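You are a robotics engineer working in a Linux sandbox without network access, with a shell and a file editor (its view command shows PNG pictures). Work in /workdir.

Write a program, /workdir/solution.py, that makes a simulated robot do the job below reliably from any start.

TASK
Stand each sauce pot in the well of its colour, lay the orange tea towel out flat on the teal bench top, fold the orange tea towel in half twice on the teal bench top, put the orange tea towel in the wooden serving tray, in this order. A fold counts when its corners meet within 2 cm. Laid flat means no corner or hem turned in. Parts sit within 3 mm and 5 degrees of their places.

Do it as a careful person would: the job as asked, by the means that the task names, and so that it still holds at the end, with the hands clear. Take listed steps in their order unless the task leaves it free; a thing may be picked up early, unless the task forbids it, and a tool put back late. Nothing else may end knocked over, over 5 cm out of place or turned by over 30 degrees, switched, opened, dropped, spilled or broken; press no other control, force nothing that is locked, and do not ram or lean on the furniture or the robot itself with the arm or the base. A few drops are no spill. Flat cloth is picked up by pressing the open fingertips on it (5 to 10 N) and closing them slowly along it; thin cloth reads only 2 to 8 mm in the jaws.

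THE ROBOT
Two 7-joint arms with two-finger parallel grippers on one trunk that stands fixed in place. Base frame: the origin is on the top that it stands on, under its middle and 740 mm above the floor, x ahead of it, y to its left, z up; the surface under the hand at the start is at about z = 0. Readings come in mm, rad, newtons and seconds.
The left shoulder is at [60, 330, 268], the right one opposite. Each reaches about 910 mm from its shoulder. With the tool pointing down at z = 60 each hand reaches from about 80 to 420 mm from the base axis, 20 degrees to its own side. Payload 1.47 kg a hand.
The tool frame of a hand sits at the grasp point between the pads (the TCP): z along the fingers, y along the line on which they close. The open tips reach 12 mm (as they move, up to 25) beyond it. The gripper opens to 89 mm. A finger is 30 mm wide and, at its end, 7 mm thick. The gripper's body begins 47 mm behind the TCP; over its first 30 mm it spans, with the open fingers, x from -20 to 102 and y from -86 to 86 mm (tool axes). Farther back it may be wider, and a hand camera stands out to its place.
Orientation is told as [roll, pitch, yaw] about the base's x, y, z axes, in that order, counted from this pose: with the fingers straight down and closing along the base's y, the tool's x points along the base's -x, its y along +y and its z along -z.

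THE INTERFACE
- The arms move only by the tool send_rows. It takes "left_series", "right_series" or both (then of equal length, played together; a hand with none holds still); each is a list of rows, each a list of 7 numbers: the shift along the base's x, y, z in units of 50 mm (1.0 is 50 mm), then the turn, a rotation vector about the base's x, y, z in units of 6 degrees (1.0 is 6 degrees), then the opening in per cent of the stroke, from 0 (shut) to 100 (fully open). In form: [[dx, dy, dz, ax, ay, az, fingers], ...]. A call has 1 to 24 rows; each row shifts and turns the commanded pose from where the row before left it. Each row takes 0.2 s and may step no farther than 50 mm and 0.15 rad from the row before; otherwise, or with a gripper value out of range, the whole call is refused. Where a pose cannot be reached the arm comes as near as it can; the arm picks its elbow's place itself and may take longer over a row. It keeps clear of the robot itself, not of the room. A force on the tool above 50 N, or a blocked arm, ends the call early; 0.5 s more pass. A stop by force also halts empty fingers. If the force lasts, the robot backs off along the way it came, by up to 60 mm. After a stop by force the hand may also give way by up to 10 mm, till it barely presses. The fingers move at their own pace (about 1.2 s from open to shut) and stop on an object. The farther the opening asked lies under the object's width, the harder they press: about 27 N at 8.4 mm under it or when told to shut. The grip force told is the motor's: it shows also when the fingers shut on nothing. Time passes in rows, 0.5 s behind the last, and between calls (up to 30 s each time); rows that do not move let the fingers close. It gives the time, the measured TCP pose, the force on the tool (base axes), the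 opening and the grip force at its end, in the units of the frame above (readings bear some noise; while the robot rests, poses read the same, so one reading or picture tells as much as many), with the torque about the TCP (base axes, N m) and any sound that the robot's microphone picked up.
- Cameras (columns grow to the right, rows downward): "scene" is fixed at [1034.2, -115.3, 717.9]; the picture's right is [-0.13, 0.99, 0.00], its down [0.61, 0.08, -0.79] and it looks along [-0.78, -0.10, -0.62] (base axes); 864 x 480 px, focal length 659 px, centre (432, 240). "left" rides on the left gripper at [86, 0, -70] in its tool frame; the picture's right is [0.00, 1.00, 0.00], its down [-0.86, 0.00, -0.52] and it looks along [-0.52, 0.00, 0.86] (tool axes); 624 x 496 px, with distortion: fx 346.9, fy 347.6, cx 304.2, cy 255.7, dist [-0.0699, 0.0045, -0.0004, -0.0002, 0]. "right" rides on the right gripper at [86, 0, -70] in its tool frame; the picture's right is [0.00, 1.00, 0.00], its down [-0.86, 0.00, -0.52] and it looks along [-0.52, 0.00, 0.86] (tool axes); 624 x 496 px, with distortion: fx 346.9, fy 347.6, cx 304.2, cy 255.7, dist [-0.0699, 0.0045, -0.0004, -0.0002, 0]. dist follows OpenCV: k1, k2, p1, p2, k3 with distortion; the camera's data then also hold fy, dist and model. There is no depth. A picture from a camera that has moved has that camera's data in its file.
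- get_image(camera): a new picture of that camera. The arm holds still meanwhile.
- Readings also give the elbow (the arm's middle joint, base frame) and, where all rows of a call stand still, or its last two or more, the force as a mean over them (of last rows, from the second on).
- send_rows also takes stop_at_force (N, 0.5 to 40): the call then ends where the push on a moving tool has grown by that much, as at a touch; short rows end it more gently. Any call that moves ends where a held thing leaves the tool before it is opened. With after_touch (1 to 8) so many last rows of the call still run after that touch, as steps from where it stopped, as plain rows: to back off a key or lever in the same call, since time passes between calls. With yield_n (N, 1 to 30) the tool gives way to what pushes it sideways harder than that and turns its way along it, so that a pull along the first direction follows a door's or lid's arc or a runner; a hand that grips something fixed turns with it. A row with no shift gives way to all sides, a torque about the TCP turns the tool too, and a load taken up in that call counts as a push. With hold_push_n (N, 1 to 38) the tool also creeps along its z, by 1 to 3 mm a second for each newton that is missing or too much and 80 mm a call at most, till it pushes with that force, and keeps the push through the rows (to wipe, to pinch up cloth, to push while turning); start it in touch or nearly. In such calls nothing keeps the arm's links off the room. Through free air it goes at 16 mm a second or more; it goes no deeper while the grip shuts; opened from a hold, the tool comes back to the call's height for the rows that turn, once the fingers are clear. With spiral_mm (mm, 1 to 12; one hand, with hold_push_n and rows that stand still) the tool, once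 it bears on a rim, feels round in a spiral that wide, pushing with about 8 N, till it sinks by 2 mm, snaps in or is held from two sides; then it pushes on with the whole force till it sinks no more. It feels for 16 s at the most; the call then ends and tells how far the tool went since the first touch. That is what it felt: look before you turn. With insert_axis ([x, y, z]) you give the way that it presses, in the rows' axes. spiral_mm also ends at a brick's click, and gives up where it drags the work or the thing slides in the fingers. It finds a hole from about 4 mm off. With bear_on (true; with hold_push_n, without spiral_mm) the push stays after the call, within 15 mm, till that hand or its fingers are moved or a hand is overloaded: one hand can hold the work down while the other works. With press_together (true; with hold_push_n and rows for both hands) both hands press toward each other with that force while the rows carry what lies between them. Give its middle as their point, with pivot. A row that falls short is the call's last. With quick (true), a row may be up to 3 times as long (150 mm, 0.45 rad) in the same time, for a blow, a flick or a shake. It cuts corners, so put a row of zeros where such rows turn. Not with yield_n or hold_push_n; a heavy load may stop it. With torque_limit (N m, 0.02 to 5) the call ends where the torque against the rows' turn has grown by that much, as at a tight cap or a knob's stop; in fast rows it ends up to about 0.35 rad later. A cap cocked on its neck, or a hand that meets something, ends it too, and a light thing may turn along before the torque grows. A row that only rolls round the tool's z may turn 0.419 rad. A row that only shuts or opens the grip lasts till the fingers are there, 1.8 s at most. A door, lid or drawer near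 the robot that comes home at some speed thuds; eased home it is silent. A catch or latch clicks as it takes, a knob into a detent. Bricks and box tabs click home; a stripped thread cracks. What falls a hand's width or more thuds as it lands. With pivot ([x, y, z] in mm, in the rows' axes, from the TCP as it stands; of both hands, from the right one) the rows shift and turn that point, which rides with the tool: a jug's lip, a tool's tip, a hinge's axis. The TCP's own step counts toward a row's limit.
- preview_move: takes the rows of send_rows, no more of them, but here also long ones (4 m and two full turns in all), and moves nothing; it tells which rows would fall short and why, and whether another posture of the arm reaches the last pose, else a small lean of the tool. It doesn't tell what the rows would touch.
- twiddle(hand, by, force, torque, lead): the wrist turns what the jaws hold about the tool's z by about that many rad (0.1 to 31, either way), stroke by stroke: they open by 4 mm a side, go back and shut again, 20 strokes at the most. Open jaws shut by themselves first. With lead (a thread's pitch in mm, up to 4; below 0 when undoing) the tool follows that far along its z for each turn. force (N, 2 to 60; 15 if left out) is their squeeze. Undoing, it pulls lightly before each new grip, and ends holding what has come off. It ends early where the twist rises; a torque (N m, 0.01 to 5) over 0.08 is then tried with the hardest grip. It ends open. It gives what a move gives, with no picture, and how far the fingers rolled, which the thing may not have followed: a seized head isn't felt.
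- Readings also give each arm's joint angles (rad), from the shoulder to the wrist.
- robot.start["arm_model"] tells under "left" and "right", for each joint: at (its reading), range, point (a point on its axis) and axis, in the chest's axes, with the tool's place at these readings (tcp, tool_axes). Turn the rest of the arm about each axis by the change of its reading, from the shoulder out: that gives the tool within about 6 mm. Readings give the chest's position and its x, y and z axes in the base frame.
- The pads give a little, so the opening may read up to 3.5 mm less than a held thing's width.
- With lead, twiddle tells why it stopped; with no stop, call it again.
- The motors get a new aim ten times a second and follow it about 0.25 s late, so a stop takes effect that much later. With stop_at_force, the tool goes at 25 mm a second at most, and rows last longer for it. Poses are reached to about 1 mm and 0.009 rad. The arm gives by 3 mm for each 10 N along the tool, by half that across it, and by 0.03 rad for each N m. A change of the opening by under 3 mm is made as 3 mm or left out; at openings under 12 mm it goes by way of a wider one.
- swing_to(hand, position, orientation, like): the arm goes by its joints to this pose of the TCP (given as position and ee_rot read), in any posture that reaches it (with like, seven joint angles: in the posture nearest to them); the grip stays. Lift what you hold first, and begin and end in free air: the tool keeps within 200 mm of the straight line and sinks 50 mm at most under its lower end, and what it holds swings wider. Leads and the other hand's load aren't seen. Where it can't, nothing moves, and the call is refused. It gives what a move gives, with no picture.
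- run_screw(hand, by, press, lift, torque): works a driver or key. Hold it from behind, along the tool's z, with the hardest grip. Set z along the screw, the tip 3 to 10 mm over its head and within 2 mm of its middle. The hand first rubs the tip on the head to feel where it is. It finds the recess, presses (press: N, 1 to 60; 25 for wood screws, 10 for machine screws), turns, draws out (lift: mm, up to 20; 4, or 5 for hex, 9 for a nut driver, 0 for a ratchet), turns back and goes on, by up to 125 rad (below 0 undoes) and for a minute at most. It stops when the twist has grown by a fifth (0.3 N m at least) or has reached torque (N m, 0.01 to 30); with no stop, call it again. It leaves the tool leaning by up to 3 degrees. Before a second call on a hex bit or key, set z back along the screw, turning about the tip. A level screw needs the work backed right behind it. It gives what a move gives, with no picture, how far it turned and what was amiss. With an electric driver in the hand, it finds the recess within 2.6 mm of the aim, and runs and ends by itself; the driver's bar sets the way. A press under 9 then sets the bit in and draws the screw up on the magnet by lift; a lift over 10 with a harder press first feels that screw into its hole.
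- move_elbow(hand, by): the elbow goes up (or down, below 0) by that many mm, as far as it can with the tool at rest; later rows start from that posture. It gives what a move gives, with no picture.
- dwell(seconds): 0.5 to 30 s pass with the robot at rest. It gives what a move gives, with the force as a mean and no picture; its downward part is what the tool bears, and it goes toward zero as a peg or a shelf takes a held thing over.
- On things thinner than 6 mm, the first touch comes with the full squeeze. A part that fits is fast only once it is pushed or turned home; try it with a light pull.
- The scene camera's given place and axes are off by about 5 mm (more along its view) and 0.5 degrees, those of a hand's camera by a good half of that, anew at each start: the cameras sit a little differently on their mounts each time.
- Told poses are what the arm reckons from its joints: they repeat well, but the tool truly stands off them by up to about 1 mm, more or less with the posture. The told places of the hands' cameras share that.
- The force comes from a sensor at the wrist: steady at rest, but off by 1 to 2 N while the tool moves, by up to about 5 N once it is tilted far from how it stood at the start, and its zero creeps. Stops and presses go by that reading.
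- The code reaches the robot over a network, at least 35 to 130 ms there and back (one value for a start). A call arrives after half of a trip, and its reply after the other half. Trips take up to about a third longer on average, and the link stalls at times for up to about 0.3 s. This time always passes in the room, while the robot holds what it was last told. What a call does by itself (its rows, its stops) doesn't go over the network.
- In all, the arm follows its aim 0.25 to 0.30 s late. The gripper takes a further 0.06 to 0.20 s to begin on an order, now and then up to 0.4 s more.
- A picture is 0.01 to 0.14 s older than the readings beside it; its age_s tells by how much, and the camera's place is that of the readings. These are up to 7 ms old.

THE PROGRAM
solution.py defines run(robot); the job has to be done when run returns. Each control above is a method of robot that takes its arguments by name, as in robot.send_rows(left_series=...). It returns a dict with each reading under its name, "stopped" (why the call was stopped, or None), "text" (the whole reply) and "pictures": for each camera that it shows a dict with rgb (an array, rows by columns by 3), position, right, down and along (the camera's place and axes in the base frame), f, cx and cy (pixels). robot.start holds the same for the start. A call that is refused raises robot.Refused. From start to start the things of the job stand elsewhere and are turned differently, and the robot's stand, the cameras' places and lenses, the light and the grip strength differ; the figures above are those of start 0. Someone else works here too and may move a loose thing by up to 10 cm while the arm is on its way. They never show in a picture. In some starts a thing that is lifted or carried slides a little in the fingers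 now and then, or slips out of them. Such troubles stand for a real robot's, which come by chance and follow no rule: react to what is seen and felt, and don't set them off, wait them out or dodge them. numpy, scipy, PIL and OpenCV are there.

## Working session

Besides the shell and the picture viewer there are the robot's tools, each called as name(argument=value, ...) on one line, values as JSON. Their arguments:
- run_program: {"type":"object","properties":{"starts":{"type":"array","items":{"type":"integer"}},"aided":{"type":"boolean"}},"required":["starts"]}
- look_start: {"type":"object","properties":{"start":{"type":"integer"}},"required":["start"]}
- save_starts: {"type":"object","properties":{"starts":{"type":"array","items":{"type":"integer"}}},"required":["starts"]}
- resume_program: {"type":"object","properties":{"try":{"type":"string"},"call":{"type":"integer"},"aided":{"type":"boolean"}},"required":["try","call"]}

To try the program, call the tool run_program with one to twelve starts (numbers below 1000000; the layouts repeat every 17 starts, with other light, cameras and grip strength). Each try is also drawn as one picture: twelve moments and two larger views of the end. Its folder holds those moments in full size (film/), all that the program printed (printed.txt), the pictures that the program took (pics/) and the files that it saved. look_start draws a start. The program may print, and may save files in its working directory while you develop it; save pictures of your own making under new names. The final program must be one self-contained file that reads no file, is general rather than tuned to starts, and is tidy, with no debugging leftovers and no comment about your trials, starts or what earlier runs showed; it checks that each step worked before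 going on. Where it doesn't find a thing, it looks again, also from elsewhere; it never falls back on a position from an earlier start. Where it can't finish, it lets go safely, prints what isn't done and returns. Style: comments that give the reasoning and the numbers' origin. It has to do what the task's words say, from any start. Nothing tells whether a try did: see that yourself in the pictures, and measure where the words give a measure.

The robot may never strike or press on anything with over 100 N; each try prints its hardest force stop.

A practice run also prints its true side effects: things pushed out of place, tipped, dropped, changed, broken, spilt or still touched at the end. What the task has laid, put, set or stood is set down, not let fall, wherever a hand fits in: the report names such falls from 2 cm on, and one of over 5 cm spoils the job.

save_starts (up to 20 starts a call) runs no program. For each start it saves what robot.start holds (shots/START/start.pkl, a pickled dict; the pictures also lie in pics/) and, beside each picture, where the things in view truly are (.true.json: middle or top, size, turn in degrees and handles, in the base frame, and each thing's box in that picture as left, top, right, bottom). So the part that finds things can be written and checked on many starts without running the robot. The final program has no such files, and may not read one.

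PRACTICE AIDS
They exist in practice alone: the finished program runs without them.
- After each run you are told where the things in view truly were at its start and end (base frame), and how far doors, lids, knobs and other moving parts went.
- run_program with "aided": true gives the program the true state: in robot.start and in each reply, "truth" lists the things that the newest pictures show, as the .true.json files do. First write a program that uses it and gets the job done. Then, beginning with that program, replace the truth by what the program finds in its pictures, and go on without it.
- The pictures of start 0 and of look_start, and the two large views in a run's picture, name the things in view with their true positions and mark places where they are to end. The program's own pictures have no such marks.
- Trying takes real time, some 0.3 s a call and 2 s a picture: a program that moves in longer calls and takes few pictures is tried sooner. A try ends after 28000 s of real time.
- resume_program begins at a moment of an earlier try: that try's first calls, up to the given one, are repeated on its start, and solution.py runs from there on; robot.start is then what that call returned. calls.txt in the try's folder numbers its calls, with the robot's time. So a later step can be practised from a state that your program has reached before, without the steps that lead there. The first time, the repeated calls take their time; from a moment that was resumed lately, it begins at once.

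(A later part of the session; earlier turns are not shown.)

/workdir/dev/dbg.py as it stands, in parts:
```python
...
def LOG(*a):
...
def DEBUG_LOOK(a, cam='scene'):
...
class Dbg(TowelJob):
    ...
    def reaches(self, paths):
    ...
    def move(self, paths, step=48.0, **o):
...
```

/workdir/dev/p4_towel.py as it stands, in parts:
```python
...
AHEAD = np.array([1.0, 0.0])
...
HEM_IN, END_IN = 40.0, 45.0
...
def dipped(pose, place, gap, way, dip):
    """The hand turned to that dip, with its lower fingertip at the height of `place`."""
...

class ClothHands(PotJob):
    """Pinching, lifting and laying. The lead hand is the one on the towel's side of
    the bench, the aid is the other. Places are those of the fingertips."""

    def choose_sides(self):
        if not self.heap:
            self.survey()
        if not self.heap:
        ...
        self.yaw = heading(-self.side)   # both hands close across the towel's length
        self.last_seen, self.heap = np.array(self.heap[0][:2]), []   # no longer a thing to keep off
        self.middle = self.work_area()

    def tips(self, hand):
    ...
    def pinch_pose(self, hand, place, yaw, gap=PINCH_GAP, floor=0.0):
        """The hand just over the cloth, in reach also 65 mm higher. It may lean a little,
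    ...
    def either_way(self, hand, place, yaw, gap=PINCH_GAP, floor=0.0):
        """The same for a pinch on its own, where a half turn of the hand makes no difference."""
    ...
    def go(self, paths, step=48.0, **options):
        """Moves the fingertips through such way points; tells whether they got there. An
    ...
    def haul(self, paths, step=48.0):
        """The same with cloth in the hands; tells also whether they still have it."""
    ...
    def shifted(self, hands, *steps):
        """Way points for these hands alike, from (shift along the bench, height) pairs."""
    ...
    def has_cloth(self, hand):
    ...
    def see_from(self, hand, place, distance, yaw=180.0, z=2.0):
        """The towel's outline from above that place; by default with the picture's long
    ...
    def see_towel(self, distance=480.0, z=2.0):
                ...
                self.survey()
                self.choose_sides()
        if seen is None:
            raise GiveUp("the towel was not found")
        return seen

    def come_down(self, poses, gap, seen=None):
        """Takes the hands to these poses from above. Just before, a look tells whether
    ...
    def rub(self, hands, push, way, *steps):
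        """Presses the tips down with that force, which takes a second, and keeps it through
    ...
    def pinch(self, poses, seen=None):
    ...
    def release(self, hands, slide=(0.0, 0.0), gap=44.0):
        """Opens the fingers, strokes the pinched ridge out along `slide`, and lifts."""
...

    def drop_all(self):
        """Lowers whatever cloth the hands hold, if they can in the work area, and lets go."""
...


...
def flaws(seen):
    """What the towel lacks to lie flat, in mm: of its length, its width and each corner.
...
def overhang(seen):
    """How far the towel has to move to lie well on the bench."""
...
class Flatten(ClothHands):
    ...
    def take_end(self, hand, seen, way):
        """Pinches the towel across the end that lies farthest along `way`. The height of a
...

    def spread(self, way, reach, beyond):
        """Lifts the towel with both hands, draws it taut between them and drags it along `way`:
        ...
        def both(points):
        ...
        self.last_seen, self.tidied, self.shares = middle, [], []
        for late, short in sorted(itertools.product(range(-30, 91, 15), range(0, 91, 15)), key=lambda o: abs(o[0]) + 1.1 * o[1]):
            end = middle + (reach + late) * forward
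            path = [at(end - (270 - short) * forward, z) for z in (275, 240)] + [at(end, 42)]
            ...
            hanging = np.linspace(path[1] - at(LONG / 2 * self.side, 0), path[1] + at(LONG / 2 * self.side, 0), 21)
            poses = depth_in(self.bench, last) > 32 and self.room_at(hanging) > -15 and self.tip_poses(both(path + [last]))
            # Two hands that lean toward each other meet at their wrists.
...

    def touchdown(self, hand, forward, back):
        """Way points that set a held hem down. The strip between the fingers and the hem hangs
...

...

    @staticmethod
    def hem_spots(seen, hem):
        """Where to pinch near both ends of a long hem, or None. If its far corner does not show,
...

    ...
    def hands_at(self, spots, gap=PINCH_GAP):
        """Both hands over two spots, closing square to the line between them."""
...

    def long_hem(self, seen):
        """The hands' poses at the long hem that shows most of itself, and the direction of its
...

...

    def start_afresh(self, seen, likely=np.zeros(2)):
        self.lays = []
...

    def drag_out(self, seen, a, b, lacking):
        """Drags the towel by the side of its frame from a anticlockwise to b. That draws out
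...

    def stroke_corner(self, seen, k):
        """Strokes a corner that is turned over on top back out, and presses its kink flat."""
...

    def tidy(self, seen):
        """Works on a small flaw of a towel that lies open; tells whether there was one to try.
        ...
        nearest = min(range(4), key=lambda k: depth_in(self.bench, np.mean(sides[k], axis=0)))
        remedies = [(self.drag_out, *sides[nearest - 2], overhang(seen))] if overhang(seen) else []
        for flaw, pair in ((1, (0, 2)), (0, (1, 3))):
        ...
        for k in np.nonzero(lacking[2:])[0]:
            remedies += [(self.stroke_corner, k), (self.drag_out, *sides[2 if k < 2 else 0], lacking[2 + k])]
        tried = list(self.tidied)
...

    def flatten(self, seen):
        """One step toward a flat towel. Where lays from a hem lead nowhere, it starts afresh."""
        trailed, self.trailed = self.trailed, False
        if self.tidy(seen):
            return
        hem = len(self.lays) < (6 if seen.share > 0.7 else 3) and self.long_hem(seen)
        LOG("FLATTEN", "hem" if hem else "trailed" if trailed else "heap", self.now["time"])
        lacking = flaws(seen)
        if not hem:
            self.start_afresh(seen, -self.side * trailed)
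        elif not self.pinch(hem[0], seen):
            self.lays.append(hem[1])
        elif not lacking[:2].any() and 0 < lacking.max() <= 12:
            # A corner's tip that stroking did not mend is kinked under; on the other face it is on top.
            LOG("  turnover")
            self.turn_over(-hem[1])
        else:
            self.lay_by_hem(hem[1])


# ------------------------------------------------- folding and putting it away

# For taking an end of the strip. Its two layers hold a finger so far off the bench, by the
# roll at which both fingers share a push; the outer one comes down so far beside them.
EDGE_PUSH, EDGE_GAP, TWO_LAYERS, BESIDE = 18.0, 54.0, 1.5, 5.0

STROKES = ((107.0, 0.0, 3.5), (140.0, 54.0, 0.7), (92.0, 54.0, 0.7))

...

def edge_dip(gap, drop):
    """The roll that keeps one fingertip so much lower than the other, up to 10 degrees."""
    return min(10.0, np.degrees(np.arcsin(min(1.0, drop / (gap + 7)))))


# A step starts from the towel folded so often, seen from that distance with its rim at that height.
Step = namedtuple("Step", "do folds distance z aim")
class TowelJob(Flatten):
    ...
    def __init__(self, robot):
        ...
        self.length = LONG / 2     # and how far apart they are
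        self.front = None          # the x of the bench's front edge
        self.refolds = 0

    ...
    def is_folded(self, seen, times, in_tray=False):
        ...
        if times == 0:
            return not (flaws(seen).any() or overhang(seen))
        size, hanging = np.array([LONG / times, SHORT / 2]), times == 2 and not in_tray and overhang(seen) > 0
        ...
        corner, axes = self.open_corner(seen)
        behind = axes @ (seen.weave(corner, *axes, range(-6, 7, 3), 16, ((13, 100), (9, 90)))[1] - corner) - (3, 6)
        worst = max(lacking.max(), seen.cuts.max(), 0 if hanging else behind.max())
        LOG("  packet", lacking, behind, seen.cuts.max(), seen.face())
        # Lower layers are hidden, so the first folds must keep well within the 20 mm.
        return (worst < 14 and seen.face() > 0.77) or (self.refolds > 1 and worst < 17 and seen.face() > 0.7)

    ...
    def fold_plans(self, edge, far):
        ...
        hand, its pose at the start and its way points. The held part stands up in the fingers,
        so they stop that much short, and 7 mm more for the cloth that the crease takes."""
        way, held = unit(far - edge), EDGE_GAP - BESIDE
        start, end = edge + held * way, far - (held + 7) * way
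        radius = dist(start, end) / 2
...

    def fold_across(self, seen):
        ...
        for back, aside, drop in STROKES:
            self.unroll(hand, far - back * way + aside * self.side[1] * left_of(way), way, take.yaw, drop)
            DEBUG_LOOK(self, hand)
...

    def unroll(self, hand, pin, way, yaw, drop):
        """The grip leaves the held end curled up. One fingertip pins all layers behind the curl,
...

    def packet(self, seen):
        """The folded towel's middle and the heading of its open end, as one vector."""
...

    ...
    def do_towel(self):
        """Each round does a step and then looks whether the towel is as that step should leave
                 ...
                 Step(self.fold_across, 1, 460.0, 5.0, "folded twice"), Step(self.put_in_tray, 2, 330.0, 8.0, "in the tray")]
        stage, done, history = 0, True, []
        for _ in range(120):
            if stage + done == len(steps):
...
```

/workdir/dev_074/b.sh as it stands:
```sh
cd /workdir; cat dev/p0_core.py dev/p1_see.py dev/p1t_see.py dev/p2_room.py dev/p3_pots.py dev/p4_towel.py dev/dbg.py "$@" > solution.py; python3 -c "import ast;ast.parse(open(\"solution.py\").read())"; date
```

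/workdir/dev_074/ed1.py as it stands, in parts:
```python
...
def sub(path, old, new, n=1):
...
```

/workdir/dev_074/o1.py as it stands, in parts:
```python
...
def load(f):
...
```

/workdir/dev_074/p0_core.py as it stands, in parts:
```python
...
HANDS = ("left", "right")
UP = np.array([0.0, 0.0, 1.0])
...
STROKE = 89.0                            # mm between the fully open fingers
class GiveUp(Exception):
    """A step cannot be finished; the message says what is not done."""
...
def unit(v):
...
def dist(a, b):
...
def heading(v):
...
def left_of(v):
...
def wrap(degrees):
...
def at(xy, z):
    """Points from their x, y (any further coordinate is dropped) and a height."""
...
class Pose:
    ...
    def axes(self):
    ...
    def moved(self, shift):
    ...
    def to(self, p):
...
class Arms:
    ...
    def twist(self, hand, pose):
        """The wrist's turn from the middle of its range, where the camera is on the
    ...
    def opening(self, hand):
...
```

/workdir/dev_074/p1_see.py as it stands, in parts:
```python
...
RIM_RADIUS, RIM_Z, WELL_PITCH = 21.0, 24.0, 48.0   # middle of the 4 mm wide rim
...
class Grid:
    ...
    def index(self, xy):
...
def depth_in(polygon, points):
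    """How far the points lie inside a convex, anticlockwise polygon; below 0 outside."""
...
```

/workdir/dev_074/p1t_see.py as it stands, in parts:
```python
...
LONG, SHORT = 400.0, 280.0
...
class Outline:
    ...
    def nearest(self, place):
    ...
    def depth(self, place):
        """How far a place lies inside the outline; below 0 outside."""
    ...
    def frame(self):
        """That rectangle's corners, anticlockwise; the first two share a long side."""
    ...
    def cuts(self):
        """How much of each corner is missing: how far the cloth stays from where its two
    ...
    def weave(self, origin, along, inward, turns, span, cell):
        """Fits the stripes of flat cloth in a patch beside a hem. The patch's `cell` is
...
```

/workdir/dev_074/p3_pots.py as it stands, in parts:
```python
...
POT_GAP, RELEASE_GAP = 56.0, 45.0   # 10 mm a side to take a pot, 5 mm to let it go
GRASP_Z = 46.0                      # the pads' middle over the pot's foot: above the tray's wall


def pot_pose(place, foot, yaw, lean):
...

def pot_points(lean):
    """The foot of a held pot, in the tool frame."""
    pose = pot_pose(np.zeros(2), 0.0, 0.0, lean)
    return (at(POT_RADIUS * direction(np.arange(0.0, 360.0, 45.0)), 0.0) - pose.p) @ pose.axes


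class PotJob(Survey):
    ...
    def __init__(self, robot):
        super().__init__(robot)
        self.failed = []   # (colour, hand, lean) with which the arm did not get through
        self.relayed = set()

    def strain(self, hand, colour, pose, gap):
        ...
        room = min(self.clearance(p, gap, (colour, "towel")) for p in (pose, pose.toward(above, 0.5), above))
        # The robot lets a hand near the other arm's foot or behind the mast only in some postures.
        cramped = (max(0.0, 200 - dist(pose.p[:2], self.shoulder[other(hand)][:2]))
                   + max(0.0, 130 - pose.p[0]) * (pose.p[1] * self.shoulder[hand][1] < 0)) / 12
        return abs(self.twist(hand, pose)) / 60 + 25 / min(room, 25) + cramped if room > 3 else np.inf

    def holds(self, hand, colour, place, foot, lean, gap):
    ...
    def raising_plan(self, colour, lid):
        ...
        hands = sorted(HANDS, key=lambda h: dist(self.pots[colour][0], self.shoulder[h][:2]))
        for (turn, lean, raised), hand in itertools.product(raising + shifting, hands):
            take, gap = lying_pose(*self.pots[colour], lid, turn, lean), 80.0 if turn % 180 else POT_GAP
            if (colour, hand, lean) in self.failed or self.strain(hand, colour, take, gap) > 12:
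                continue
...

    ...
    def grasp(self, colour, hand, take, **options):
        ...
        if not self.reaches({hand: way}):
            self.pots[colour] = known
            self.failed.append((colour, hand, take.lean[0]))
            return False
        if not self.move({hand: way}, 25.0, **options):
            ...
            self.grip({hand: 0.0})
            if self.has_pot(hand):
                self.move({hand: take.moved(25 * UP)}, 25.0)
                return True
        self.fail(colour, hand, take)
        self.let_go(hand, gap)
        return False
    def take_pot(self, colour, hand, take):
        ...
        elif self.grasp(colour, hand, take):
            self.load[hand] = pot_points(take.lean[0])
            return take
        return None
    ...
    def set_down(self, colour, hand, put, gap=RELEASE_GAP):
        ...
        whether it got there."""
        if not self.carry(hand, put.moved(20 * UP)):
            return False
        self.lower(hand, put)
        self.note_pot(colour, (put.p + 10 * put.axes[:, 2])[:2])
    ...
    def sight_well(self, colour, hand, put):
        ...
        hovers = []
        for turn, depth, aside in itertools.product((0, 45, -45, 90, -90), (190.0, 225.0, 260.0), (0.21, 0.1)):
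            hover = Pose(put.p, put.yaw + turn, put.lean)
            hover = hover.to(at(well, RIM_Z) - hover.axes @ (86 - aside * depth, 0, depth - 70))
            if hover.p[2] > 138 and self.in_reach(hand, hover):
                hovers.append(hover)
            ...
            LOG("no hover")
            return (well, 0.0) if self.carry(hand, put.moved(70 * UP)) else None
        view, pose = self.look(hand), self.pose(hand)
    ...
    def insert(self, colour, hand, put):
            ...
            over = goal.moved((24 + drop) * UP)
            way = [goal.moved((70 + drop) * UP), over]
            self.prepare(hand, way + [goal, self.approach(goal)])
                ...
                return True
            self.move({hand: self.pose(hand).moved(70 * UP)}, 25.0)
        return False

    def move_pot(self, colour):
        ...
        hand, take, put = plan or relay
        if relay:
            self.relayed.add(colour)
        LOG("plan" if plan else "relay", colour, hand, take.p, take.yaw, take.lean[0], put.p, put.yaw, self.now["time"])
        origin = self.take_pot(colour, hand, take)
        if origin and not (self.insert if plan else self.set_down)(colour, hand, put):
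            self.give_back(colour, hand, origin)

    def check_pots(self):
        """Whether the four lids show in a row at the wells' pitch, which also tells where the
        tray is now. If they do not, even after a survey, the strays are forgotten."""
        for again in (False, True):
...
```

```bash
cd /workdir; cut -c1-230 runs/074_start69/log.txt | sed -n 1,45p; echo ------; cut -c1-260 runs/074_start70/log.txt | sed -n 1,50p
```

```text
survey 17.8 [[-120,748],[-136,732],[-144,488],[-148,108],[-140,-536],[-128,-548],[536,-544],[548,-532],[552,-504],[556,736],[544,748]] ([296,382] 287) ((402 -236 94.9 0 40) (402 -236 52.7 0 90)) ((red ([148,-191] 0)) (white ([56.0
mount wells left 3 [-1.23,1.88,2.81,-0.83,-0.07,0.0] 0.518
   swivel right 1.85 0.664 0.917
mount pot right 3 [-0.08,1.17,0.4,-0.04,-0.0,0.0] 0.116
plan yellow right [373,40,56] 230 0 [265,212,62] 279 54.8
take yellow right 1 [366,42] [373,40] {[367,42,30] 0}
rim yellow [-1.5,-0.66] 0.1 [0.0,0.0,0.0,1.0] drop -0.5 [274,167,119] {[273,167,119] 0}
lowered [0.36,-0.37,-0.3] [0.1,-0.1,0.9] False
plan green left [134,54,56] 115 0 [309,225,62] 167 75.1
   swivel left 10.7 0.535 0.523
take green left 1 [135,53] [134,54] {[134,53,30] 0}
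   swivel left 3.78 0.00621 0.228
rim green [1.22,0.38] 0.0989 [0.0,0.0,1.0,0.0] drop 2.5 [300,179,118] {[300,179,118] 0}
lowered [0.71,0.04,0.7] [-0.1,0.2,0.5] True
plan white left [56.0,96.8,56.0] 209 0 [357,239,62] 163 108
   swivel left 2.5 1.06 0.338
take white left 1 [48.6,97.6] [56.0,96.8] {[49.0,97.0,30.0] 0}
rim white [2.06,0.94] 0.0998 [0.0,1.0,0.0,0.0] drop 1 [316,216,118] {[316,217,118] 0}
lowered [0.12,-0.41,-0.1] [-1.6,-0.4,3.1] False
relay red right [149,-189,56] 238 15 [183,-126,56] 239 130
   swivel right 2.05 1.15 0.304
take red right 1 [142,-190] [148,-191] {[142,-191,30] 0}
   swivel right 1.57 0.91 0.379
lowered [-0.14,-0.02,0.14] [-1.0,0.1,4.5] False
plan red left [182,-128,56] 105 0 [405,253,62] 167 151
take red left 1 [182,-128] [182,-128] {[181,-128,30] 0}
rim red [0.75,0.28] 0.0997 [1.0,0.0,0.0,0.0] drop -2.5 [359,264,118] {[360,267,99] 10}
   OFF 131 left [409,251,95] [405,254,84] 167 [0.0,0.0]
lowered [3.0,-0.1,16.1] [0.0,0.1,-0.6] True
   STOP 135 stopped in row 4 (left hand): it sank and bears again, or is held from two sides; the commanded pose is now th
spiral -0.8 time: 179.5
left_position: [407.3, 251.7, 61.2]
left_ee_rot: [0.012, -0.002, 2.93]
left_contact_force: [-0.2, 0.0, 0.8]
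left_mean force: [-1.27, -0.76, 3.86]
left_torque: [0.02, 0.03, 0.0]
left_openin
check ((1 [-1.12,-0.96]) (0.807 [4.0,16.9]) (0.963 [-1.58,-0.29]) (0.963 [-3.88,-0.42]))
survey 199 [[-120,748],[-136,732],[-144,488],[-148,108],[-140,-536],[-128,-548],[536,-544],[548,-532],[552,-504],[556,736],[544,748]] ([287,385] 287) ((402 -232 94.9 0 40) (402 -232 52.7 0 90)) ((yellow ([267,213] 6)) (green ([313
check ((0.981 [-1.46,-0.87]) (0.797 [3.5,18.5]) (0.998 [-2.42,-0.33]) (0.963 [-4.5,-0.33]))
survey 226 [[-120,748],[-136,732],[-144,488],[-148,108],[-140,-536],[-128,-548],[536,-544],[548,-532],[552,-504],[556,736],[544,748]] ([287,385] 287) ((402 -234 96.4 0 40) (402 -234 53.5 0 90)) ((yellow ([267,213] 6)) (green ([313
plan white left [356,255,62] 176 0 [359,240,62] 163 226
take white left 0.815 [364,263] [356,255] {[355,252,37] 57}
   OFF 185 left [362,268,131] [365,263,144] 175 [-0.0,1.32]
   swivel left 1.6 0.016 0.653
------
survey 17.6 [[-136,-652],[536,-652],[548,-640],[552,220],[548,636],[536,648],[-128,656],[-152,632],[-152,-632]] ([310,188] 320) ((452 -360 94.7 0 40) (452 -360 52.6 0 90)) ((red ([15,-239] 0)) (white ([179,-251] 0)) (green ([41.9,-86.7] 0)) (yellow ([278,-94] 
mount wells left 3 [-1.22,-0.35,1.71,-0.29,-0.15,-0.06] 0.459
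mount wells right 3 [-1.42,1.91,-1.12,-0.26,-0.45,-0.14] 0.476
plan yellow left [278,-94,56] 117 0 [383,33,62] 137 58
take yellow left 1 [275,-89] [278,-94] {[275,-89,30] 0}
rim yellow [-0.94,0.56] 0.1 [0.0,0.0,0.0,1.0] drop 0 [350,63,117] {[351,63,117] 0}
lowered [-0.05,-0.05,0.2] [-1.2,0.5,4.2] False
relay green right [41.9,-86.7,56.0] 124 0 [178,-52,56] 247 87.9
   swivel right 133 15.9 0.71
   swivel right 14.4 2.55 0.436
   swivel right 2.63 0.445 0.712
   swivel right 10 0.208 0.593
   swivel right 2.32 0.138 0.806
take green right 1 [37.2,-80.6] [41.9,-86.7] {[38.0,-81.0,30.0] 0}
lowered [0.4,0.3,-0.1] [0.1,0.4,3.0] False
plan green right [178,-52,56] 247 0 [414,70,62] 228 129
take green right 1 [178,-51] [178,-52] {[177,-52,30] 0}
rim green [1.78,-0.47] 0.0952 [0.0,0.0,1.0,0.0] drop -1 [384,36,119] {[382,36,119] 1}
lowered [0.54,-0.35,-0.1] [0.6,-0.3,2.4] False
relay white right [183,-248,55] 214 30 [211,-168,55] 227 146
take white right 0.576 [197,-235] [179,-251] {[175,-246,30] 0}
take white right 0.355 [176,-245] [179,-251] {[175,-246,30] 0}
lowered [-0.02,-0.25,0.54] [1.1,-1.5,6.1] False
plan white left [208,-172,56] 106 0 [447,106,62] 200 163
   swivel right 1.94 0.222 1.2
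take white left 1 [208,-172] [208,-172] {[208,-172,30] 0}
rim white [-1.03,1.69] 0.1 [0.0,1.0,0.0,0.0] drop -0.5 [404,89,118] {[404,89,118] 0}
lowered [-0.35,-0.61,0.9] [0.7,-1.1,3.3] False
relay red right [11,-236,55] 326 30 [181,-168,55] 233 195
   swivel right 26.1 1.62 0.573
take red right 0.824 [5,-232] [15,-239] {[10,-235,30] 0}
   swivel right 2.06 0.0928 0.426
   short 151 ((right [0,-229,55] 326 [30.0,0.0])) right hand would fall short: row 2 (row 2: the arm would meet the robot's body; short by 7.0 mm and 0.0 rad; no clear posture reaches the last pose from here; it does with the tool turned by [-0.192, 0.122, -0.
plan red right [6,-227,55] 439 -30 [475,139,61] 239 214
   swivel right 5.04 1.32 0.412
take red right 1 [8,-234] [5,-232] {[10,-235,30] 0}
   short 156 ((right [9,-229,55] 439 [-30.0,0.0])) right hand would fall short: row 2 (row 2: the arm would meet the robot's body; short by 10.0 mm and 0.0 rad; no clear posture reaches the last pose from here; it does with the tool turned by [-0.035, -0.227, 
plan red right [13,-230,53] 399 -42 [474,138,59] 239 221
take red right 1 [9,-233] [8,-234] {[10,-235,30] 0}
   short 160 ((right [15,-229,53] 399 [-42.0,0.0])) right hand would fall short: row 2 (row 2: the arm would meet the robot's body; short by 30.0 mm and 0.0 rad; no clear posture reaches the last pose from here)
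plan red right [15,-229,53] 398 -42 [474,138,59] 239 224
take red right 1 [9,-233] [9,-233] {[10,-235,30] 0}
   short 164 ((right [14,-229,53] 398 [-42.0,0.0])) right hand would fall short: row 2 (row 2: the arm would meet the robot's body; short by 31.0 mm and 0.0 rad; no clear posture reaches the last pose from here)
plan red left [4,-232,55] -15.2 30 [481,147,61] 216 226
   short 168 ((left [-32,-222,120] -15.2 [30.0,0.0])) left hand would fall short: row 7 (row 7: the arm would meet the other arm; short by 208.0 mm and 0.855 rad; another posture of the arm reaches the last pose)
   no travel 168 left [328,627,380] [-32,-222,120] -15.2 [30.0,0.0]
   swivel right 2.22 0.126 0.881
shape red 0.0369 0.264 [7,-235,37] 0.124 0.0101
inspect red right [9,-233] ([9,-233] None) {[10,-235,30] 0} 248
plan red left [4,-229,53] -35.2 42 [483,147,59] 206 248
```

```bash
cd /workdir; grep -n "short 15[16]" runs/074_start70/log.txt | cut -c1-420; sed -n 50,70p runs/074_start70/log.txt | cut -c1-200; for r in 19 36 53 2; do for f in runs/*_start$r/log.txt; do echo $f; grep -E "^(plan|relay) red|short" $f | cut -c1-150 | head -5; done; done 2>/dev/null | tail -50; sed -n 45,60p runs/074_start69/log.txt | cut -c1-200
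```

```text
33:   short 151 ((right [0,-229,55] 326 [30.0,0.0])) right hand would fall short: row 2 (row 2: the arm would meet the robot's body; short by 7.0 mm and 0.0 rad; no clear posture reaches the last pose from here; it does with the tool turned by [-0.192, 0.122, -0.14] rad about the base axes)
37:   short 156 ((right [9,-229,55] 439 [-30.0,0.0])) right hand would fall short: row 2 (row 2: the arm would meet the robot's body; short by 10.0 mm and 0.0 rad; no clear posture reaches the last pose from here; it does with the tool turned by [-0.035, -0.227, 0.122] rad about the base axes)
plan red left [4,-229,53] -35.2 42 [483,147,59] 206 248
   short 177 ((left [-37,-200,109] -35.2 [42.0,0.0])) left hand would fall short: row 5, 6, 7 (row 5: the arm would meet the other arm; short by 30.0 mm and 0.105 rad; another posture of the arm reach
   no travel 177 left [328,627,380] [-37,-200,109] -35.2 [42.0,0.0]
shape red 0.0408 0.264 [6,-235,37] 0.128 0.00988
inspect red right [9,-233] ([9,-233] None) {[10,-235,30] 0} 268
plan red right [14,-229,53] 398 -42 [474,138,59] 239 268
take red right 1 [9,-233] [9,-233] {[10,-235,30] 0}
   short 185 ((right [14,-229,53] 398 [-42.0,0.0])) right hand would fall short: row 2 (row 2: the arm would meet the robot's body; short by 30.0 mm and 0.0 rad; no clear posture reaches the last pose
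shape red 0.0401 0.266 [7,-235,36] 0.132 0.0107
inspect red right [9,-233] ([9,-233] None) {[10,-235,30] 0} 275
plan red left [4,-232,55] -15.2 30 [481,147,61] 216 275
   short 192 ((left [-32,-222,120] -15.2 [30.0,0.0])) left hand would fall short: row 7 (row 7: the arm would meet the other arm; short by 206.0 mm and 0.855 rad; another posture of the arm reaches th
   no travel 192 left [328,627,380] [-32,-222,120] -15.2 [30.0,0.0]
shape red 0.0359 0.262 [6,-235,35] 0.134 0.00966
inspect red right [9,-233] ([9,-233] None) {[10,-235,30] 0} 296
plan red left [4,-229,53] -35.2 42 [483,147,59] 206 296
   short 200 ((left [-37,-200,109] -35.2 [42.0,0.0])) left hand would fall short: row 5, 6, 7 (row 5: the arm would meet the other arm; short by 29.0 mm and 0.105 rad; another posture of the arm reach
   no travel 200 left [328,627,380] [-37,-200,109] -35.2 [42.0,0.0]
shape red 0.0366 0.268 [7,-235,35] 0.125 0.0114
inspect red right [9,-233] ([9,-233] None) {[10,-235,30] 0} 318
plan red left [13,-228,53] 54.9 -42 [474,138,59] 236 318
runs/017_start19/log.txt
runs/033_start19/log.txt
relay red right [18,-227,53] 396 -42 [179,-173,53] 315 141
   short 109 ((right [17,-230,53] 396 [-42.0,0.0])) right hand would fall short: row 2 (row 2: the arm would meet the robot's body; short by 32.0 mm a
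relay red right [14,-228,53] 427 -42 [179,-173,53] 315 191
   short 137 ((right [14,-226,53] 427 [-42.0,0.0])) right hand would fall short: row 2 (row 2: the arm would meet the robot's body; short by 4.0 mm an
relay red right [16,-229,53] 407 -42 [179,-173,53] 315 232
runs/031_start36/log.txt
relay red right [18,-228,53] 435 -42 [204,-173,53] 309 163
plan red left [200,-168,56] 106 0 [483,140,62] 196 192
runs/033_start36/log.txt
relay red right [19,-230,53] 406 -42 [183,-173,53] 314 141
   short 107 ((right [15,-229,53] 406 [-42.0,0.0])) right hand would fall short: row 2 (row 2: the arm would meet the robot's body; short by 24.0 mm a
relay red left [13,-229,53] 235 42 [180,-54,53] 107 190
   short 138 ((left [16,-227,53] 235 [42.0,0.0])) left hand would fall short: row 2 (row 2: the arm would meet the robot's body; short by 14.0 mm and 
relay red right [14,-230,53] 408 -42 [183,-173,53] 314 246
runs/073_start53/log.txt
plan red right [19,-229,53] 406 -42 [473,139,59] 239 159
   short 119 ((right [16,-229,53] 406 [-42.0,0.0])) right hand would fall short: row 2 (row 2: the arm would meet the robot's body; short by 24.0 mm a
plan red left [7,-231,55] -35 30 [480,147,61] 216 172
   short 123 ((left [-24,-209,120] -35 [30.0,0.0])) left hand would fall short: row 6, 7 (row 6: the arm would meet the other arm; short by 4.0 mm and
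plan red right [15,-230,53] 408 -42 [473,139,59] 239 191
runs/006_start2/log.txt
plan red None 127
relay red (right [11.1,-225.0,54.7] 247 [30.0,0.0] 234) [196.0,-142.0]
plan red (right [196.0,-142.0,56.0] 234 [0.0,0.0] 229) 144
runs/009_start2/log.txt
runs/014_start2/log.txt
relay red right [12,-225,55] 246 30 [199,-168,55] 229 141
plan red right [196,-172,56] 229 0 [477,144,62] 229 161
runs/016_start2/log.txt
   short 77 ((left [198,-243,128] 181 [15.0,0.0]))
   short 80 ((left [167,-202,120] 101 [-30.0,0.0]))
relay red left [12,-224,53] 74.9 -42 [194,-140,53] 106 147
plan red left [196,-146,56] 106 0 [478,146,62] 196 172
   swivel left 1.6 0.016 0.653
survey 265 [[-120,748],[-136,732],[-144,488],[-148,108],[-140,-536],[-128,-548],[536,-544],[548,-532],[552,-504],[556,736],[544,748]] ([287,385] 287) ((402 -234 96.4 0 40) (402 -234 53.5 0 90)) ((yell
shape white 0.418 0.19 [345,269,29] 0.241 0.185
inspect white left [356,257] ([345,269] 29.2) {[356,253,38] 50} 276
   swivel left 1.71 0.00693 1.46
shape white 0.417 0.164 [346,268,20] 0.275 0.12
inspect white left [345,269] ([346,268] 19.6) {[356,253,38] 50} 279
GIVEUP no way was found to stand the white pot up
   swivel left 2.66 0.66 0.589
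done 285 28.3
```

```bash
cd /workdir/dev; cat > edit_a.py <<'EOF'
from ed1 import *
T='p4_towel.py'
sub(T,'''        self.last_seen, self.heap = np.array(self.heap[0][:2]), []   # no longer a thing to keep off
''','''        self.last_seen, self.heap = np.array(self.heap[0][:2]), []   # no longer a thing to keep off
        self.front = self.bench[:, 0].max() - 5   # the x of the bench's front edge; its outline reads 5 mm large
''')
sub(T,'''        self.front = None          # the x of the bench's front edge
''','')
sub(T,'''        self.choose_sides()
        self.front = self.bench[:, 0].max() - 5
        steps =''','''        # Where an earlier go has left no towel on the bench, the tray is looked into first.
        stage, done, history = 0 if self.heap or self.lead is None else 3, True, []
        if stage == 0:
            self.choose_sides()
        steps =''')
sub(T,'''        stage, done, history = 0, True, []
''','')
sub(T,'''    the bench, the aid is the other. Places are those of the fingertips."""

''','''    the bench, the aid is the other. Places are those of the fingertips."""

    lead = None

''')
# edge_dip and unroll move to ClothHands
sub(T,'''def edge_dip(gap, drop):
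    """The roll that keeps one fingertip so much lower than the other, up to 10 degrees."""
    return min(10.0, np.degrees(np.arcsin(min(1.0, drop / (gap + 7)))))


''','')
sub(T,'''class ClothHands(PotJob):''','''def edge_dip(gap, drop):
    """The roll that keeps one fingertip so much lower than the other, up to 10 degrees."""
    return min(10.0, np.degrees(np.arcsin(min(1.0, drop / (gap + 7)))))


class ClothHands(PotJob):''')
s=open(T).read()
a=s.index('    def unroll(self'); b=s.index('    def packet(self')
s=s[:a]+s[b:]
open(T,'w').write(s)
sub(T,'''    def drop_all(self):''','''    def unroll(self, pins, way, yaw, drop):
        """Strokes out an edge that lies curled up. One fingertip pins the cloth behind the curl,
        so that nothing is dragged. The other, higher by `drop`, strokes along `way` as the hand
        opens, and at last presses the edge down, which lasts."""
        gaps, poses = np.linspace(12.0, STROKE, 14), {}
        for hand, pin in pins.items():
            spot = pin + gaps[0] / 2 * way
            pose = self.pinch_pose(hand, spot, yaw, gaps[0])
            poses[hand] = pose and dipped(pose, at(spot, 12), gaps[0], -way, edge_dip(gaps[0], drop))
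        if self.come_down(poses, gaps[0]):
            steps = [((b - a) / 2, b, -edge_dip(b, drop), 1) for a, b in zip(gaps, gaps[1:])]
            self.rub(pins, 7.0, way, *steps, (0.0, STROKE, 0.5, 3), (0.0, STROKE, 0.5, 3))
        self.release(pins)

    def drop_all(self):''')
sub(T,'''            self.unroll(hand, far - back * way + aside * self.side[1] * left_of(way), way, take.yaw, drop)''',
'''            self.unroll({hand: far - back * way + aside * self.side[1] * left_of(way)}, way, take.yaw, drop)''')
sub(T,'''STROKES = (''','''# The grip leaves that end curled up. Each stroke that unrolls it starts so far behind the end
# and beside its middle, with the stroking fingertip so much higher than the pinning one.
STROKES = (''')
# spread
sub(T,'''    def spread(self, way, reach, beyond):''','''    def spread(self, way, reach, beyond, to_edge=False):''')
sub(T,'''        for late, short in sorted(itertools.product(range(-30, 91, 15), range(0, 91, 15)), key=lambda o: abs(o[0]) + 1.1 * o[1]):
''','''        early, margin = (150, -20) if to_edge else (30, 32)
        for late, short in sorted(itertools.product(range(-early, 91, 15), range(0, 91, 15)), key=lambda o: abs(o[0]) + 1.1 * o[1]):
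            if to_edge and late > 0:
                continue
''')
sub(T,'''            if to_edge and late > 0:
                continue
''','')
sub(T,'''        early, margin = (150, -20) if to_edge else (30, 32)
        for late, short in sorted(itertools.product(range(-early, 91, 15), range(0, 91, 15))''','''        lates, margin = (range(-150, 1, 15), -25) if to_edge else (range(-30, 91, 15), 32)
        for late, short in sorted(itertools.product(lates, range(0, 91, 15))''')
sub(T,"depth_in(self.bench, last) > 32 and","depth_in(self.bench, last) > margin and")
s=open(T).read()
a=s.index('    def touchdown(self'); b=s.index('    @staticmethod\n    def hem_spots')
s=s[:a]+'''    def touchdown(self, hand, run):
        """Way points that set a held hem down toward the robot. The strip between the fingers and
        the hem hangs in front, so the fingers land pointing that way, as far as the arm allows,
        and going slightly backward. The `run` after that takes up the slack behind them, which
        would else stay as a pleat. None if the hand cannot press there."""
        place = self.tips(hand)[:2]
        low, end = place + 6 * AHEAD, place + (6 - run) * AHEAD
        stance = self.pinch_pose(hand, end - 15 * AHEAD, self.yaw)
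        for tilt in (35, 25, 15, 0) if stance else ():
            stations = ((place, 42, -tilt), (low, 7, -tilt), (low, 8, 7), (end, 7.5, 7))
            way = [dipped(stance, at(p, z), 0.0, -AHEAD, dip) for p, z, dip in stations]
            if tilt == 0 or (all(self.in_reach(hand, p) and self.clearance(p, 0.0) > 8 for p in way)
                             and min(self.rear(hand, p) for p in way[:3]) > REAR_PLANNED + 15 and self.reaches({hand: way})):
                LOG("  tilt", hand, tilt, run)
                return way
        return None

    def lay_inward(self):
        """Lays the towel toward the robot with the held hem leading. The hands open with the
        front finger on the cloth, which undoes the pinch, and drag on till all is taut again."""
        self.lays.append(-1)
        if not self.spread(-1, 25, 60):
            return
        for run in (45.0, 30.0):
            ways = {h: self.touchdown(h, run) for h in HANDS}
            if all(ways.values()):
                if not self.move(ways, 12.0):
                    DEBUG_LOOK(self, self.lead)
                    self.drag(HANDS, -AHEAD, 35.0, 50.0)
                return
        self.go(self.shifted(HANDS, (0.0, 7)), 14.0)
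        self.release(HANDS, -45 * AHEAD)

    def lay_outward(self):
        """Far out, the fingers cannot point the way that keeps the held hem from landing tucked
        under, so it is let go over the bench's edge. The near hem then lies well for a lay inward."""
        self.lays.append(1)
        if self.spread(1, self.front - 20 - self.middle[0], 30, to_edge=True):
            self.go(self.shifted(HANDS, (30 * AHEAD, 10)), 14.0)
            self.last_seen = np.array([self.tips(self.lead)[0] - SHORT / 2, self.middle[1]])
            self.release(HANDS)

    def turn_over(self):
        """Laid toward the robot by its far hem, the towel lands on its other face. The strip
        beyond the fingers then lies turned over on top, and is stroked out from behind it."""
        self.lays.append(-1)
        if self.spread(-1, 80, 30) and self.go(self.shifted(HANDS, (0.0, 7)), 14.0):
            pins = {h: self.tips(h)[:2] + (HEM_IN + 24) * AHEAD for h in HANDS}
            self.release(HANDS)
            DEBUG_LOOK(self, self.lead)
            self.unroll(pins, -AHEAD, self.yaw, 2.0)

'''+s[b:]
a=s.index('    def long_hem(self'); b=s.index('    def start_afresh')
s=s[:a]+'''    def long_hems(self, seen):
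        """The best near (-1) and far (1) long hem that the hands can take, each as a merit and
        their poses. The more of it shows, the better: of two flaps that overlap, that is the
        upper one, which lifts off freely. A hem that has just led a lay counts for less."""
        options = []
        for hem in seen.hems:
            spots = self.hem_spots(seen, hem)
            poses = spots and abs(unit(spots[1] - spots[0])[1]) > 0.35 and self.hands_at(spots)
            way = -int(np.sign(hem.first[1] @ AHEAD))
            LOG("  hem", hem.marks[0], len(hem.marks), hem.score, spots, way, poses and all(poses.values()))
            if poses and all(poses.values()):
                options.append((len(hem.marks) + dist(*spots) / 20 - 3 * way - 5 * self.lays[-2:].count(way), way, poses))
        return {way: (merit, poses) for merit, way, poses in sorted(options, key=lambda o: o[0])}

    def by_opposite_corners(self):
        """Takes the trailing end too and lays the towel from both. Where that end lies too near
        to be another corner, the towel is put down; it is then a better one to start from."""
        seen = self.see_from(self.aid, self.middle - 100 * self.side, 380.0, self.yaw - 45 * self.side[1])
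        length = dist(seen.tip(-self.side).place, self.tips(self.lead)[:2]) if seen else 0.0
        LOG("  length", length)
        if length < 235 or not self.take_end(self.aid, seen, -self.side):
            end = max((self.middle + s * self.side for s in range(140, 330, 20)),
                      key=lambda p: min(depth_in(self.bench, p), 70) + p @ self.side / 10)
            self.trailed = self.go({self.lead: [(at(end, 18), self.yaw)]}, 35.0)
        elif self.spread(1, 70, 30) and self.haul(self.shifted(HANDS, (25 * AHEAD, 8)), 20.0):
            self.release([self.lead])
            seen = self.see_from(self.lead, self.middle + 50 * self.side, 420.0)
            LOG("KEEP", 1, False, self.now["time"])
            # Folded from corner to corner, it covers 0.6 of its area at the most.
            if seen and seen.share < 0.63 and self.has_cloth(self.aid):
                self.by_next_corner(seen)

    def by_next_corner(self, seen):
        """The aid keeps its corner while the lead takes the other one of the same long hem. That
        sticks out, up to 230 mm behind the line from corner to corner, on the lead's side."""
        held, tip = self.tips(self.aid)[:2], seen.tip(unit(0.7 * self.side - AHEAD))
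        inward = unit(tip.spot - tip.place)
        inner = tip.place + 55 * inward
        spot = inner if not tip.corner and seen.depth(inner) > 28 else tip.spot
        LOG("  next", tip, dist(tip.place, held), held[0] - tip.place[0])
        if (275 < dist(tip.place, held) < LONG + 30 and held[0] - tip.place[0] > 85
                and any(self.pinch({self.lead: self.pinch_pose(self.lead, p, heading(held - p))})
                        for p in (spot, spot + 12 * inward))):
            LOG("FLATTEN", "next", self.now["time"])
            self.lay_inward()

'''+s[b:]
a=s.index('    def drag_out(self'); b=s.index('    def stroke_corner')
s=s[:a]+'''    def drag_out(self, seen, a, b, lacking, slant=0.0, inside=22.0, apart=240.0):
        """Drags the towel by the side of its frame from a anticlockwise to b, outward and with that
        slant toward b, the fingers so far inside and apart. That draws out a pleat, and unrolls what
        is tucked under at the far side, which stays behind on the bench."""
        along, long_side = unit(b - a), dist(a, b) > (LONG + SHORT) / 2
        outward = -left_of(along)
        way = unit(outward + slant * along)
        lines = [(a + b) / 2 + s * apart * along for s in ((-0.5, 0.5) if long_side else (0,))]
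        spots = [seen.points[seen.nearest(p)] - inside * outward for p in lines]
        hand = self.lead if outward @ self.side > 0 else self.aid
        poses = self.hands_at(spots, 12.0) if long_side else {hand: self.either_way(hand, spots[0], heading(along), 12.0)}
        runs = [run for run in np.arange(min(lacking + 50, 100), 19.0, -10.0)
                if self.room_at(at(np.linspace(a, b, 9) + run * way, 5)) > 5]
        LOG("TIDY drag", long_side, way, lacking, runs[:1], self.now["time"])
        if not (runs and all(poses.values()) and min(depth_in(self.bench, p + 45 * way) for p in spots) > 0
                and self.come_down(poses, 12.0, seen)):
            return False
        self.drag(poses, way, runs[0], 12.0)
        return True

'''+s[b:]
a=s.index('    def flatten(self'); b=s.index('# ------------------------------------------------- folding')
s=s[:a]+'''    def flatten(self, seen):
        """One step toward a flat towel. Where lays from a hem lead nowhere, it starts afresh."""
        trailed, self.trailed = self.trailed, False
        hems, lacking = self.long_hems(seen), flaws(seen)
        if self.lays[-1:] == [1] and -1 in hems:
            way, lay = -1, self.lay_inward
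        elif self.tidy(seen):
            return
        elif not hems or len(self.lays) >= (6 if seen.share > 0.7 else 3):
            LOG("FLATTEN", "trailed" if trailed else "heap", self.now["time"])
            self.start_afresh(seen, -self.side * trailed)
            return
        elif 1 in hems and not lacking[:2].any() and 0 < lacking.max() <= 12:
            # A corner's tip that stroking did not mend is kinked under; on the other face it is on top.
            way, lay = 1, self.turn_over
        else:
            way = max(hems, key=lambda w: hems[w][0])
            lay = self.lay_outward if way > 0 else self.lay_inward
        LOG("FLATTEN", "hem", self.now["time"])
        if lay == self.turn_over: LOG("  turnover")
        if self.pinch(hems[way][1], seen):
            lay()
        else:
            self.lays.append(way)


'''+s[b:]
open(T,'w').write(s)
sub(T,'''        remedies = [(self.drag_out, *sides[nearest - 2], overhang(seen))] if overhang(seen) else []''',
'''        remedies = [(self.drag_out, *sides[nearest - 2], overhang(seen), 0.0, 70.0, 320.0)] if overhang(seen) else []''')
sub(T,'''            remedies += [(self.stroke_corner, k), (self.drag_out, *sides[2 if k < 2 else 0], lacking[2 + k])]''',
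'''            # A large flap is mostly tucked under, and unrolls in a drag straight away from it.
            drag = (self.drag_out, *sides[2 if k < 2 else 0], lacking[2 + k])
            remedies += [(*drag, 0.7 if k % 2 else -0.7)] * int(lacking[2 + k] > 10) + [(self.stroke_corner, k), drag]''')
sub(T,'''            return not (flaws(seen).any() or overhang(seen))''','''            # Cloth that shows in its full size is on the bench; a margin to the edge is worth one try.
            return not flaws(seen).any() and (not overhang(seen) or bool(self.tidied))''')
sub(T,'''        behind = axes @ (seen.weave(corner, *axes, range(-6, 7, 3), 16, ((13, 100), (9, 90)))[1] - corner) - (3, 6)
''','''        fit, top, _ = seen.weave(corner, *axes, range(-6, 7, 3), 16, ((13, 100), (9, 90)))
        behind, face = axes @ (top - corner) - (3, 6), seen.face()
''')
sub(T,'''        LOG("  packet", lacking, behind, seen.cuts.max(), seen.face())''','''        LOG("  packet", lacking, behind, seen.cuts.max(), face, fit)''')
sub(T,'''        return (worst < 14 and seen.face() > 0.77) or (self.refolds > 1 and worst < 17 and seen.face() > 0.7)''',
'''        smooth = face > 0.77 or face > 0.72 and fit > 0.7
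        return (worst < 14 and smooth) or (self.refolds > 1 and worst < 17 and face > 0.7)''')
sub(T,"far - (held + 7) * way","far - (held + 5) * way")
sub(T,"and 7 mm more for the cloth","and 5 mm more for the cloth")

P='p3_pots.py'
sub(P,'''def pot_points(lean):
    """The foot of a held pot, in the tool frame."""
    pose = pot_pose(np.zeros(2), 0.0, 0.0, lean)
''','''def pot_points(lean, slid=0.0):
    """The foot of a held pot that has slid down so far, in the tool frame."""
    pose = pot_pose(np.zeros(2), slid, 0.0, lean)
''')
sub(P,'''GRASP_Z = 46.0                      # the pads' middle over the pot's foot: above the tray's wall
''','''GRASP_Z = 46.0                      # the pads' middle over the pot's foot: above the tray's wall
SLIDE = 24.0                        # how far a pot can slide down before it leaves the pads
''')
sub(P,'''        self.failed = []   # (colour, hand, lean) with which the arm did not get through
''','''        self.failed = []    # (colour, hand, lean) with which a move went wrong
        self.blocked = []   # (hand, pose) that the robot said it could not reach
''')
sub(P,'''        # The robot lets a hand near the other arm's foot or behind the mast only in some postures.
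        cramped = (max(0.0, 200 - dist(pose.p[:2], self.shoulder[other(hand)][:2]))
                   + max(0.0, 130 - pose.p[0]) * (pose.p[1] * self.shoulder[hand][1] < 0)) / 12
        return abs(self.twist(hand, pose)) / 60 + 25 / min(room, 25) + cramped if room > 3 else np.inf
''','''        apart = dist(pose.p[:2], self.shoulder[other(hand)][:2])
        # The robot lets a hand near the other arm's foot or behind the mast only in some postures.
        cramped = (max(0.0, 200 - apart) + max(0.0, 130 - pose.p[0]) * (pose.p[1] * self.shoulder[hand][1] < 0)
                   + max(0.0, -above.p[0] + 170 * pose.axes[0, 2]) / 2) / 12
        tried = sum(h == hand and dist(p.p, pose.p) < 30 and abs(wrap(p.yaw - pose.yaw)) < 25 and dist(p.lean, pose.lean) < 5
                    for h, p in self.blocked)
        cost = abs(self.twist(hand, pose)) / 60 + 25 / np.clip(room, 3, 25) + cramped + 15 * tried
        return cost if room > 3 and apart > 140 else np.inf
''')
sub(P,'''            self.pots[colour] = known
            self.failed.append((colour, hand, take.lean[0]))
''','''            self.pots[colour] = known
            self.blocked.append((hand, take))
''')
sub(P,'''                self.move({hand: take.moved(25 * UP)}, 25.0)
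                return True''','''                self.move({hand: take.moved((25 + SLIDE) * UP)}, 25.0)
                return True''')
sub(P,'''            self.load[hand] = pot_points(take.lean[0])
            return take''','''            self.load[hand] = pot_points(take.lean[0], SLIDE)
            return take''')
sub(P,'''        if not self.carry(hand, put.moved(20 * UP)):
            return False
        self.lower(hand, put)''','''        if not self.carry(hand, put.moved((10 + SLIDE) * UP)):
            return False
        self.lower(hand, put)''')
sub(P,'''            if self.has_pot(hand):
                raise GiveUp("the arm is held up with the %s pot" % colour)
            self.let_go(hand)
        self.survey()
''','''            self.put_aside(hand)
        self.survey()

    def put_aside(self, hand):
        """Empties the hand: a pot is lowered onto the nearest free spot till it bears."""
        here = self.pose(hand)
        if self.has_pot(hand):
            spots = [p for p in self.bench_places(30.0) if depth_in(self.bench, p) > 50 and self.room_at(at(p, 10)[None]) > 55]
            goals = [pot_pose(p, 10 + SLIDE, here.yaw, here.lean[0]) for p in sorted(spots, key=lambda p: dist(p, here.p[:2]))]
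            any(self.carry(hand, goal) for goal in [g for g in goals if self.in_reach(hand, g)][:24:3])
            self.lower(hand, self.pose(hand).to(at(self.pose(hand).p, 30)))
        self.let_go(hand, min(STROKE, max(RELEASE_GAP, self.opening(hand) + 12)))
''')
sub(P,"if hover.p[2] > 138 and","if hover.p[2] > 138 + SLIDE and")
sub(P,"(190.0, 225.0, 260.0), (0.21, 0.1)","(215.0, 240.0, 270.0), (0.21, 0.1)")
sub(P,"return (well, 0.0) if self.carry(hand, put.moved(70 * UP)) else None","return (well, 0.0) if self.carry(hand, put.moved((70 + SLIDE) * UP)) else None")
sub(P,"            way = [goal.moved((70 + drop) * UP), over]","            way = [goal.moved((70 + SLIDE) * UP), over]")
sub(P,"            self.move({hand: self.pose(hand).moved(70 * UP)}, 25.0)\n        return False","            self.move({hand: self.pose(hand).to(at(self.pose(hand).p, goal.p[2] + 70 + SLIDE))}, 25.0)\n        return False")
sub(P,'''        if relay:
            self.relayed.add(colour)
''','')
sub(P,'''            self.give_back(colour, hand, origin)

    def check_pots''','''            self.give_back(colour, hand, origin)
        elif origin:
            self.relayed.add(colour)

    def check_pots''')
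sub(P,'''        for (turn, lean, raised), hand in itertools.product(raising + shifting, hands):
            take, gap = lying_pose(*self.pots[colour], lid, turn, lean), 80.0 if turn % 180 else POT_GAP
''','''        place, foot = self.pots[colour]
        # In the tray, it may also lie on the wells' rims.
        for z, (turn, lean, raised), hand in itertools.product([foot] + [RIM_Z] * int(foot > 0), raising + shifting, hands):
            take, gap = lying_pose(place, z, lid, turn, lean), 80.0 if turn % 180 else POT_GAP
''')
s=open(T).read()
s+='''
    def do_all(self):
        self.survey()
        if not self.well_colours:
            self.calibrate()
        self.stand_pots()
        self.do_towel()
        self.stand_pots()   # a last look: the towel was carried past them

    def clear_hands(self):
        for hand in filter(self.has_pot, HANDS):
            self.put_aside(hand)
        if self.lead:
            self.drop_all()
        for hand in HANDS:
            self.park(hand)
'''
open(T,'w').write(s)
EOF
python3 edit_a.py && cat sm.py && cat b.sh e5.py e6.py
```

```text
"""sm.py RUN [starts]: one-line summaries of the towel stage"""
import sys,glob,re
for d in sorted(glob.glob(f'/workdir/runs/{sys.argv[1]}_start*'),key=lambda d:int(d.split('start')[-1])):
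    s=d.split('start')[-1]
    if sys.argv[2:] and s not in sys.argv[2:]: continue
    out=[];sh='';t=''
    for l in open(d+'/log.txt'):
        m=re.match(r'  pic #\d+ \w+ t (\d+) \(([0-9.]+) ',l)
        if m: t=m.group(1); sh='%.2f'%float(m.group(2)); sh=sh[1:] if sh[0]=='0' else sh
        elif l.startswith('area'): out.append('area'+l.split()[2])
        elif l.startswith('STATE'): out.append(('|'+sh) if l.split()[1]=='0' else f'\n   S{l.split()[1]}@{t}')
        elif l.startswith('FLATTEN'): out.append({'heap':'H','trailed':'T','hem':'L','next':'K'}[l.split()[1]])
        elif l.startswith('  span'): out.append('+' if l.split()[2]=='1' else '-')
        elif l.startswith('KEEP'): out.append('(%s%s)'%(sh,'v' if l.split()[2]=='True' else ''))
        elif l.startswith('  tilt'): out.append(('' if 'right' in l else '<')+l.split()[2]+(',' if 'left' in l else '/'+l.split()[3]+'>'))
        elif l.startswith('  turnover'): out.append('o')
        elif l.startswith('  lifted'): out.append(' lift'+l.split()[1])
        elif l.startswith('TIDY drag'): out.append('?')
        elif l.startswith('  drag') and out[-1]=='?': out[-1]='d'
        elif l.startswith('TIDY corner'): out.append('c')
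        elif l.startswith('SPREAD'): out.append(' '+re.search(r'\(.*?\)',l).group(0))
        elif l.startswith('FOLD'): out.append(' F' if not l.startswith('FOLD ()') else ' F0')
        elif l.startswith('CARRY'): out.append(' C')
        elif l.startswith('  hems'): out.append(' h'+l.split()[1])
        elif l.startswith('  landing'): out.append(' land')
        elif l.startswith('   MOVED'): out.append('M')
        elif l.startswith('   UNREACH'): out.append('U')
        elif l.startswith('   no come_down'): out.append('N')
        elif l.startswith('   FENCE'): out.append('Z')
        elif l.startswith('   STOP'): out.append('!' if 'force' in l or 'blocked' in l else '~')
        elif l.startswith(('END','GIVEUP','Traceback')): out.append(' '+l.strip()[:40])
        elif l.startswith('done'): out.append(' '+l.split()[1])
    print(s,'(%d)'%(int(s)%17),''.join(out))
cd /workdir; cat dev/p0_core.py dev/p1_see.py dev/p1t_see.py dev/p2_room.py dev/p3_pots.py dev/p4_towel.py dev/dbg.py "$@" > solution.py; python3 -c "import ast;ast.parse(open(\"solution.py\").read())"; date
def run(robot):
    def skip(j):
        j.pots = {}; j.well_colours = list(COLOURS)
        real = j.is_folded
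        def fake(seen, n, in_tray=False):
            real(seen, n, in_tray)
            return seen.share > (0.72, .3, .1)[n] and seen.share < (2, .72, .4)[n]
        j.is_folded = fake
        j.stand_pots = lambda: None
        global T_LIMIT
        T_LIMIT = 200
    main(robot, Dbg.survey, skip, Dbg.do_towel)
def run(robot):
    main(robot, Dbg.survey, Dbg.calibrate, Dbg.stand_pots)
```

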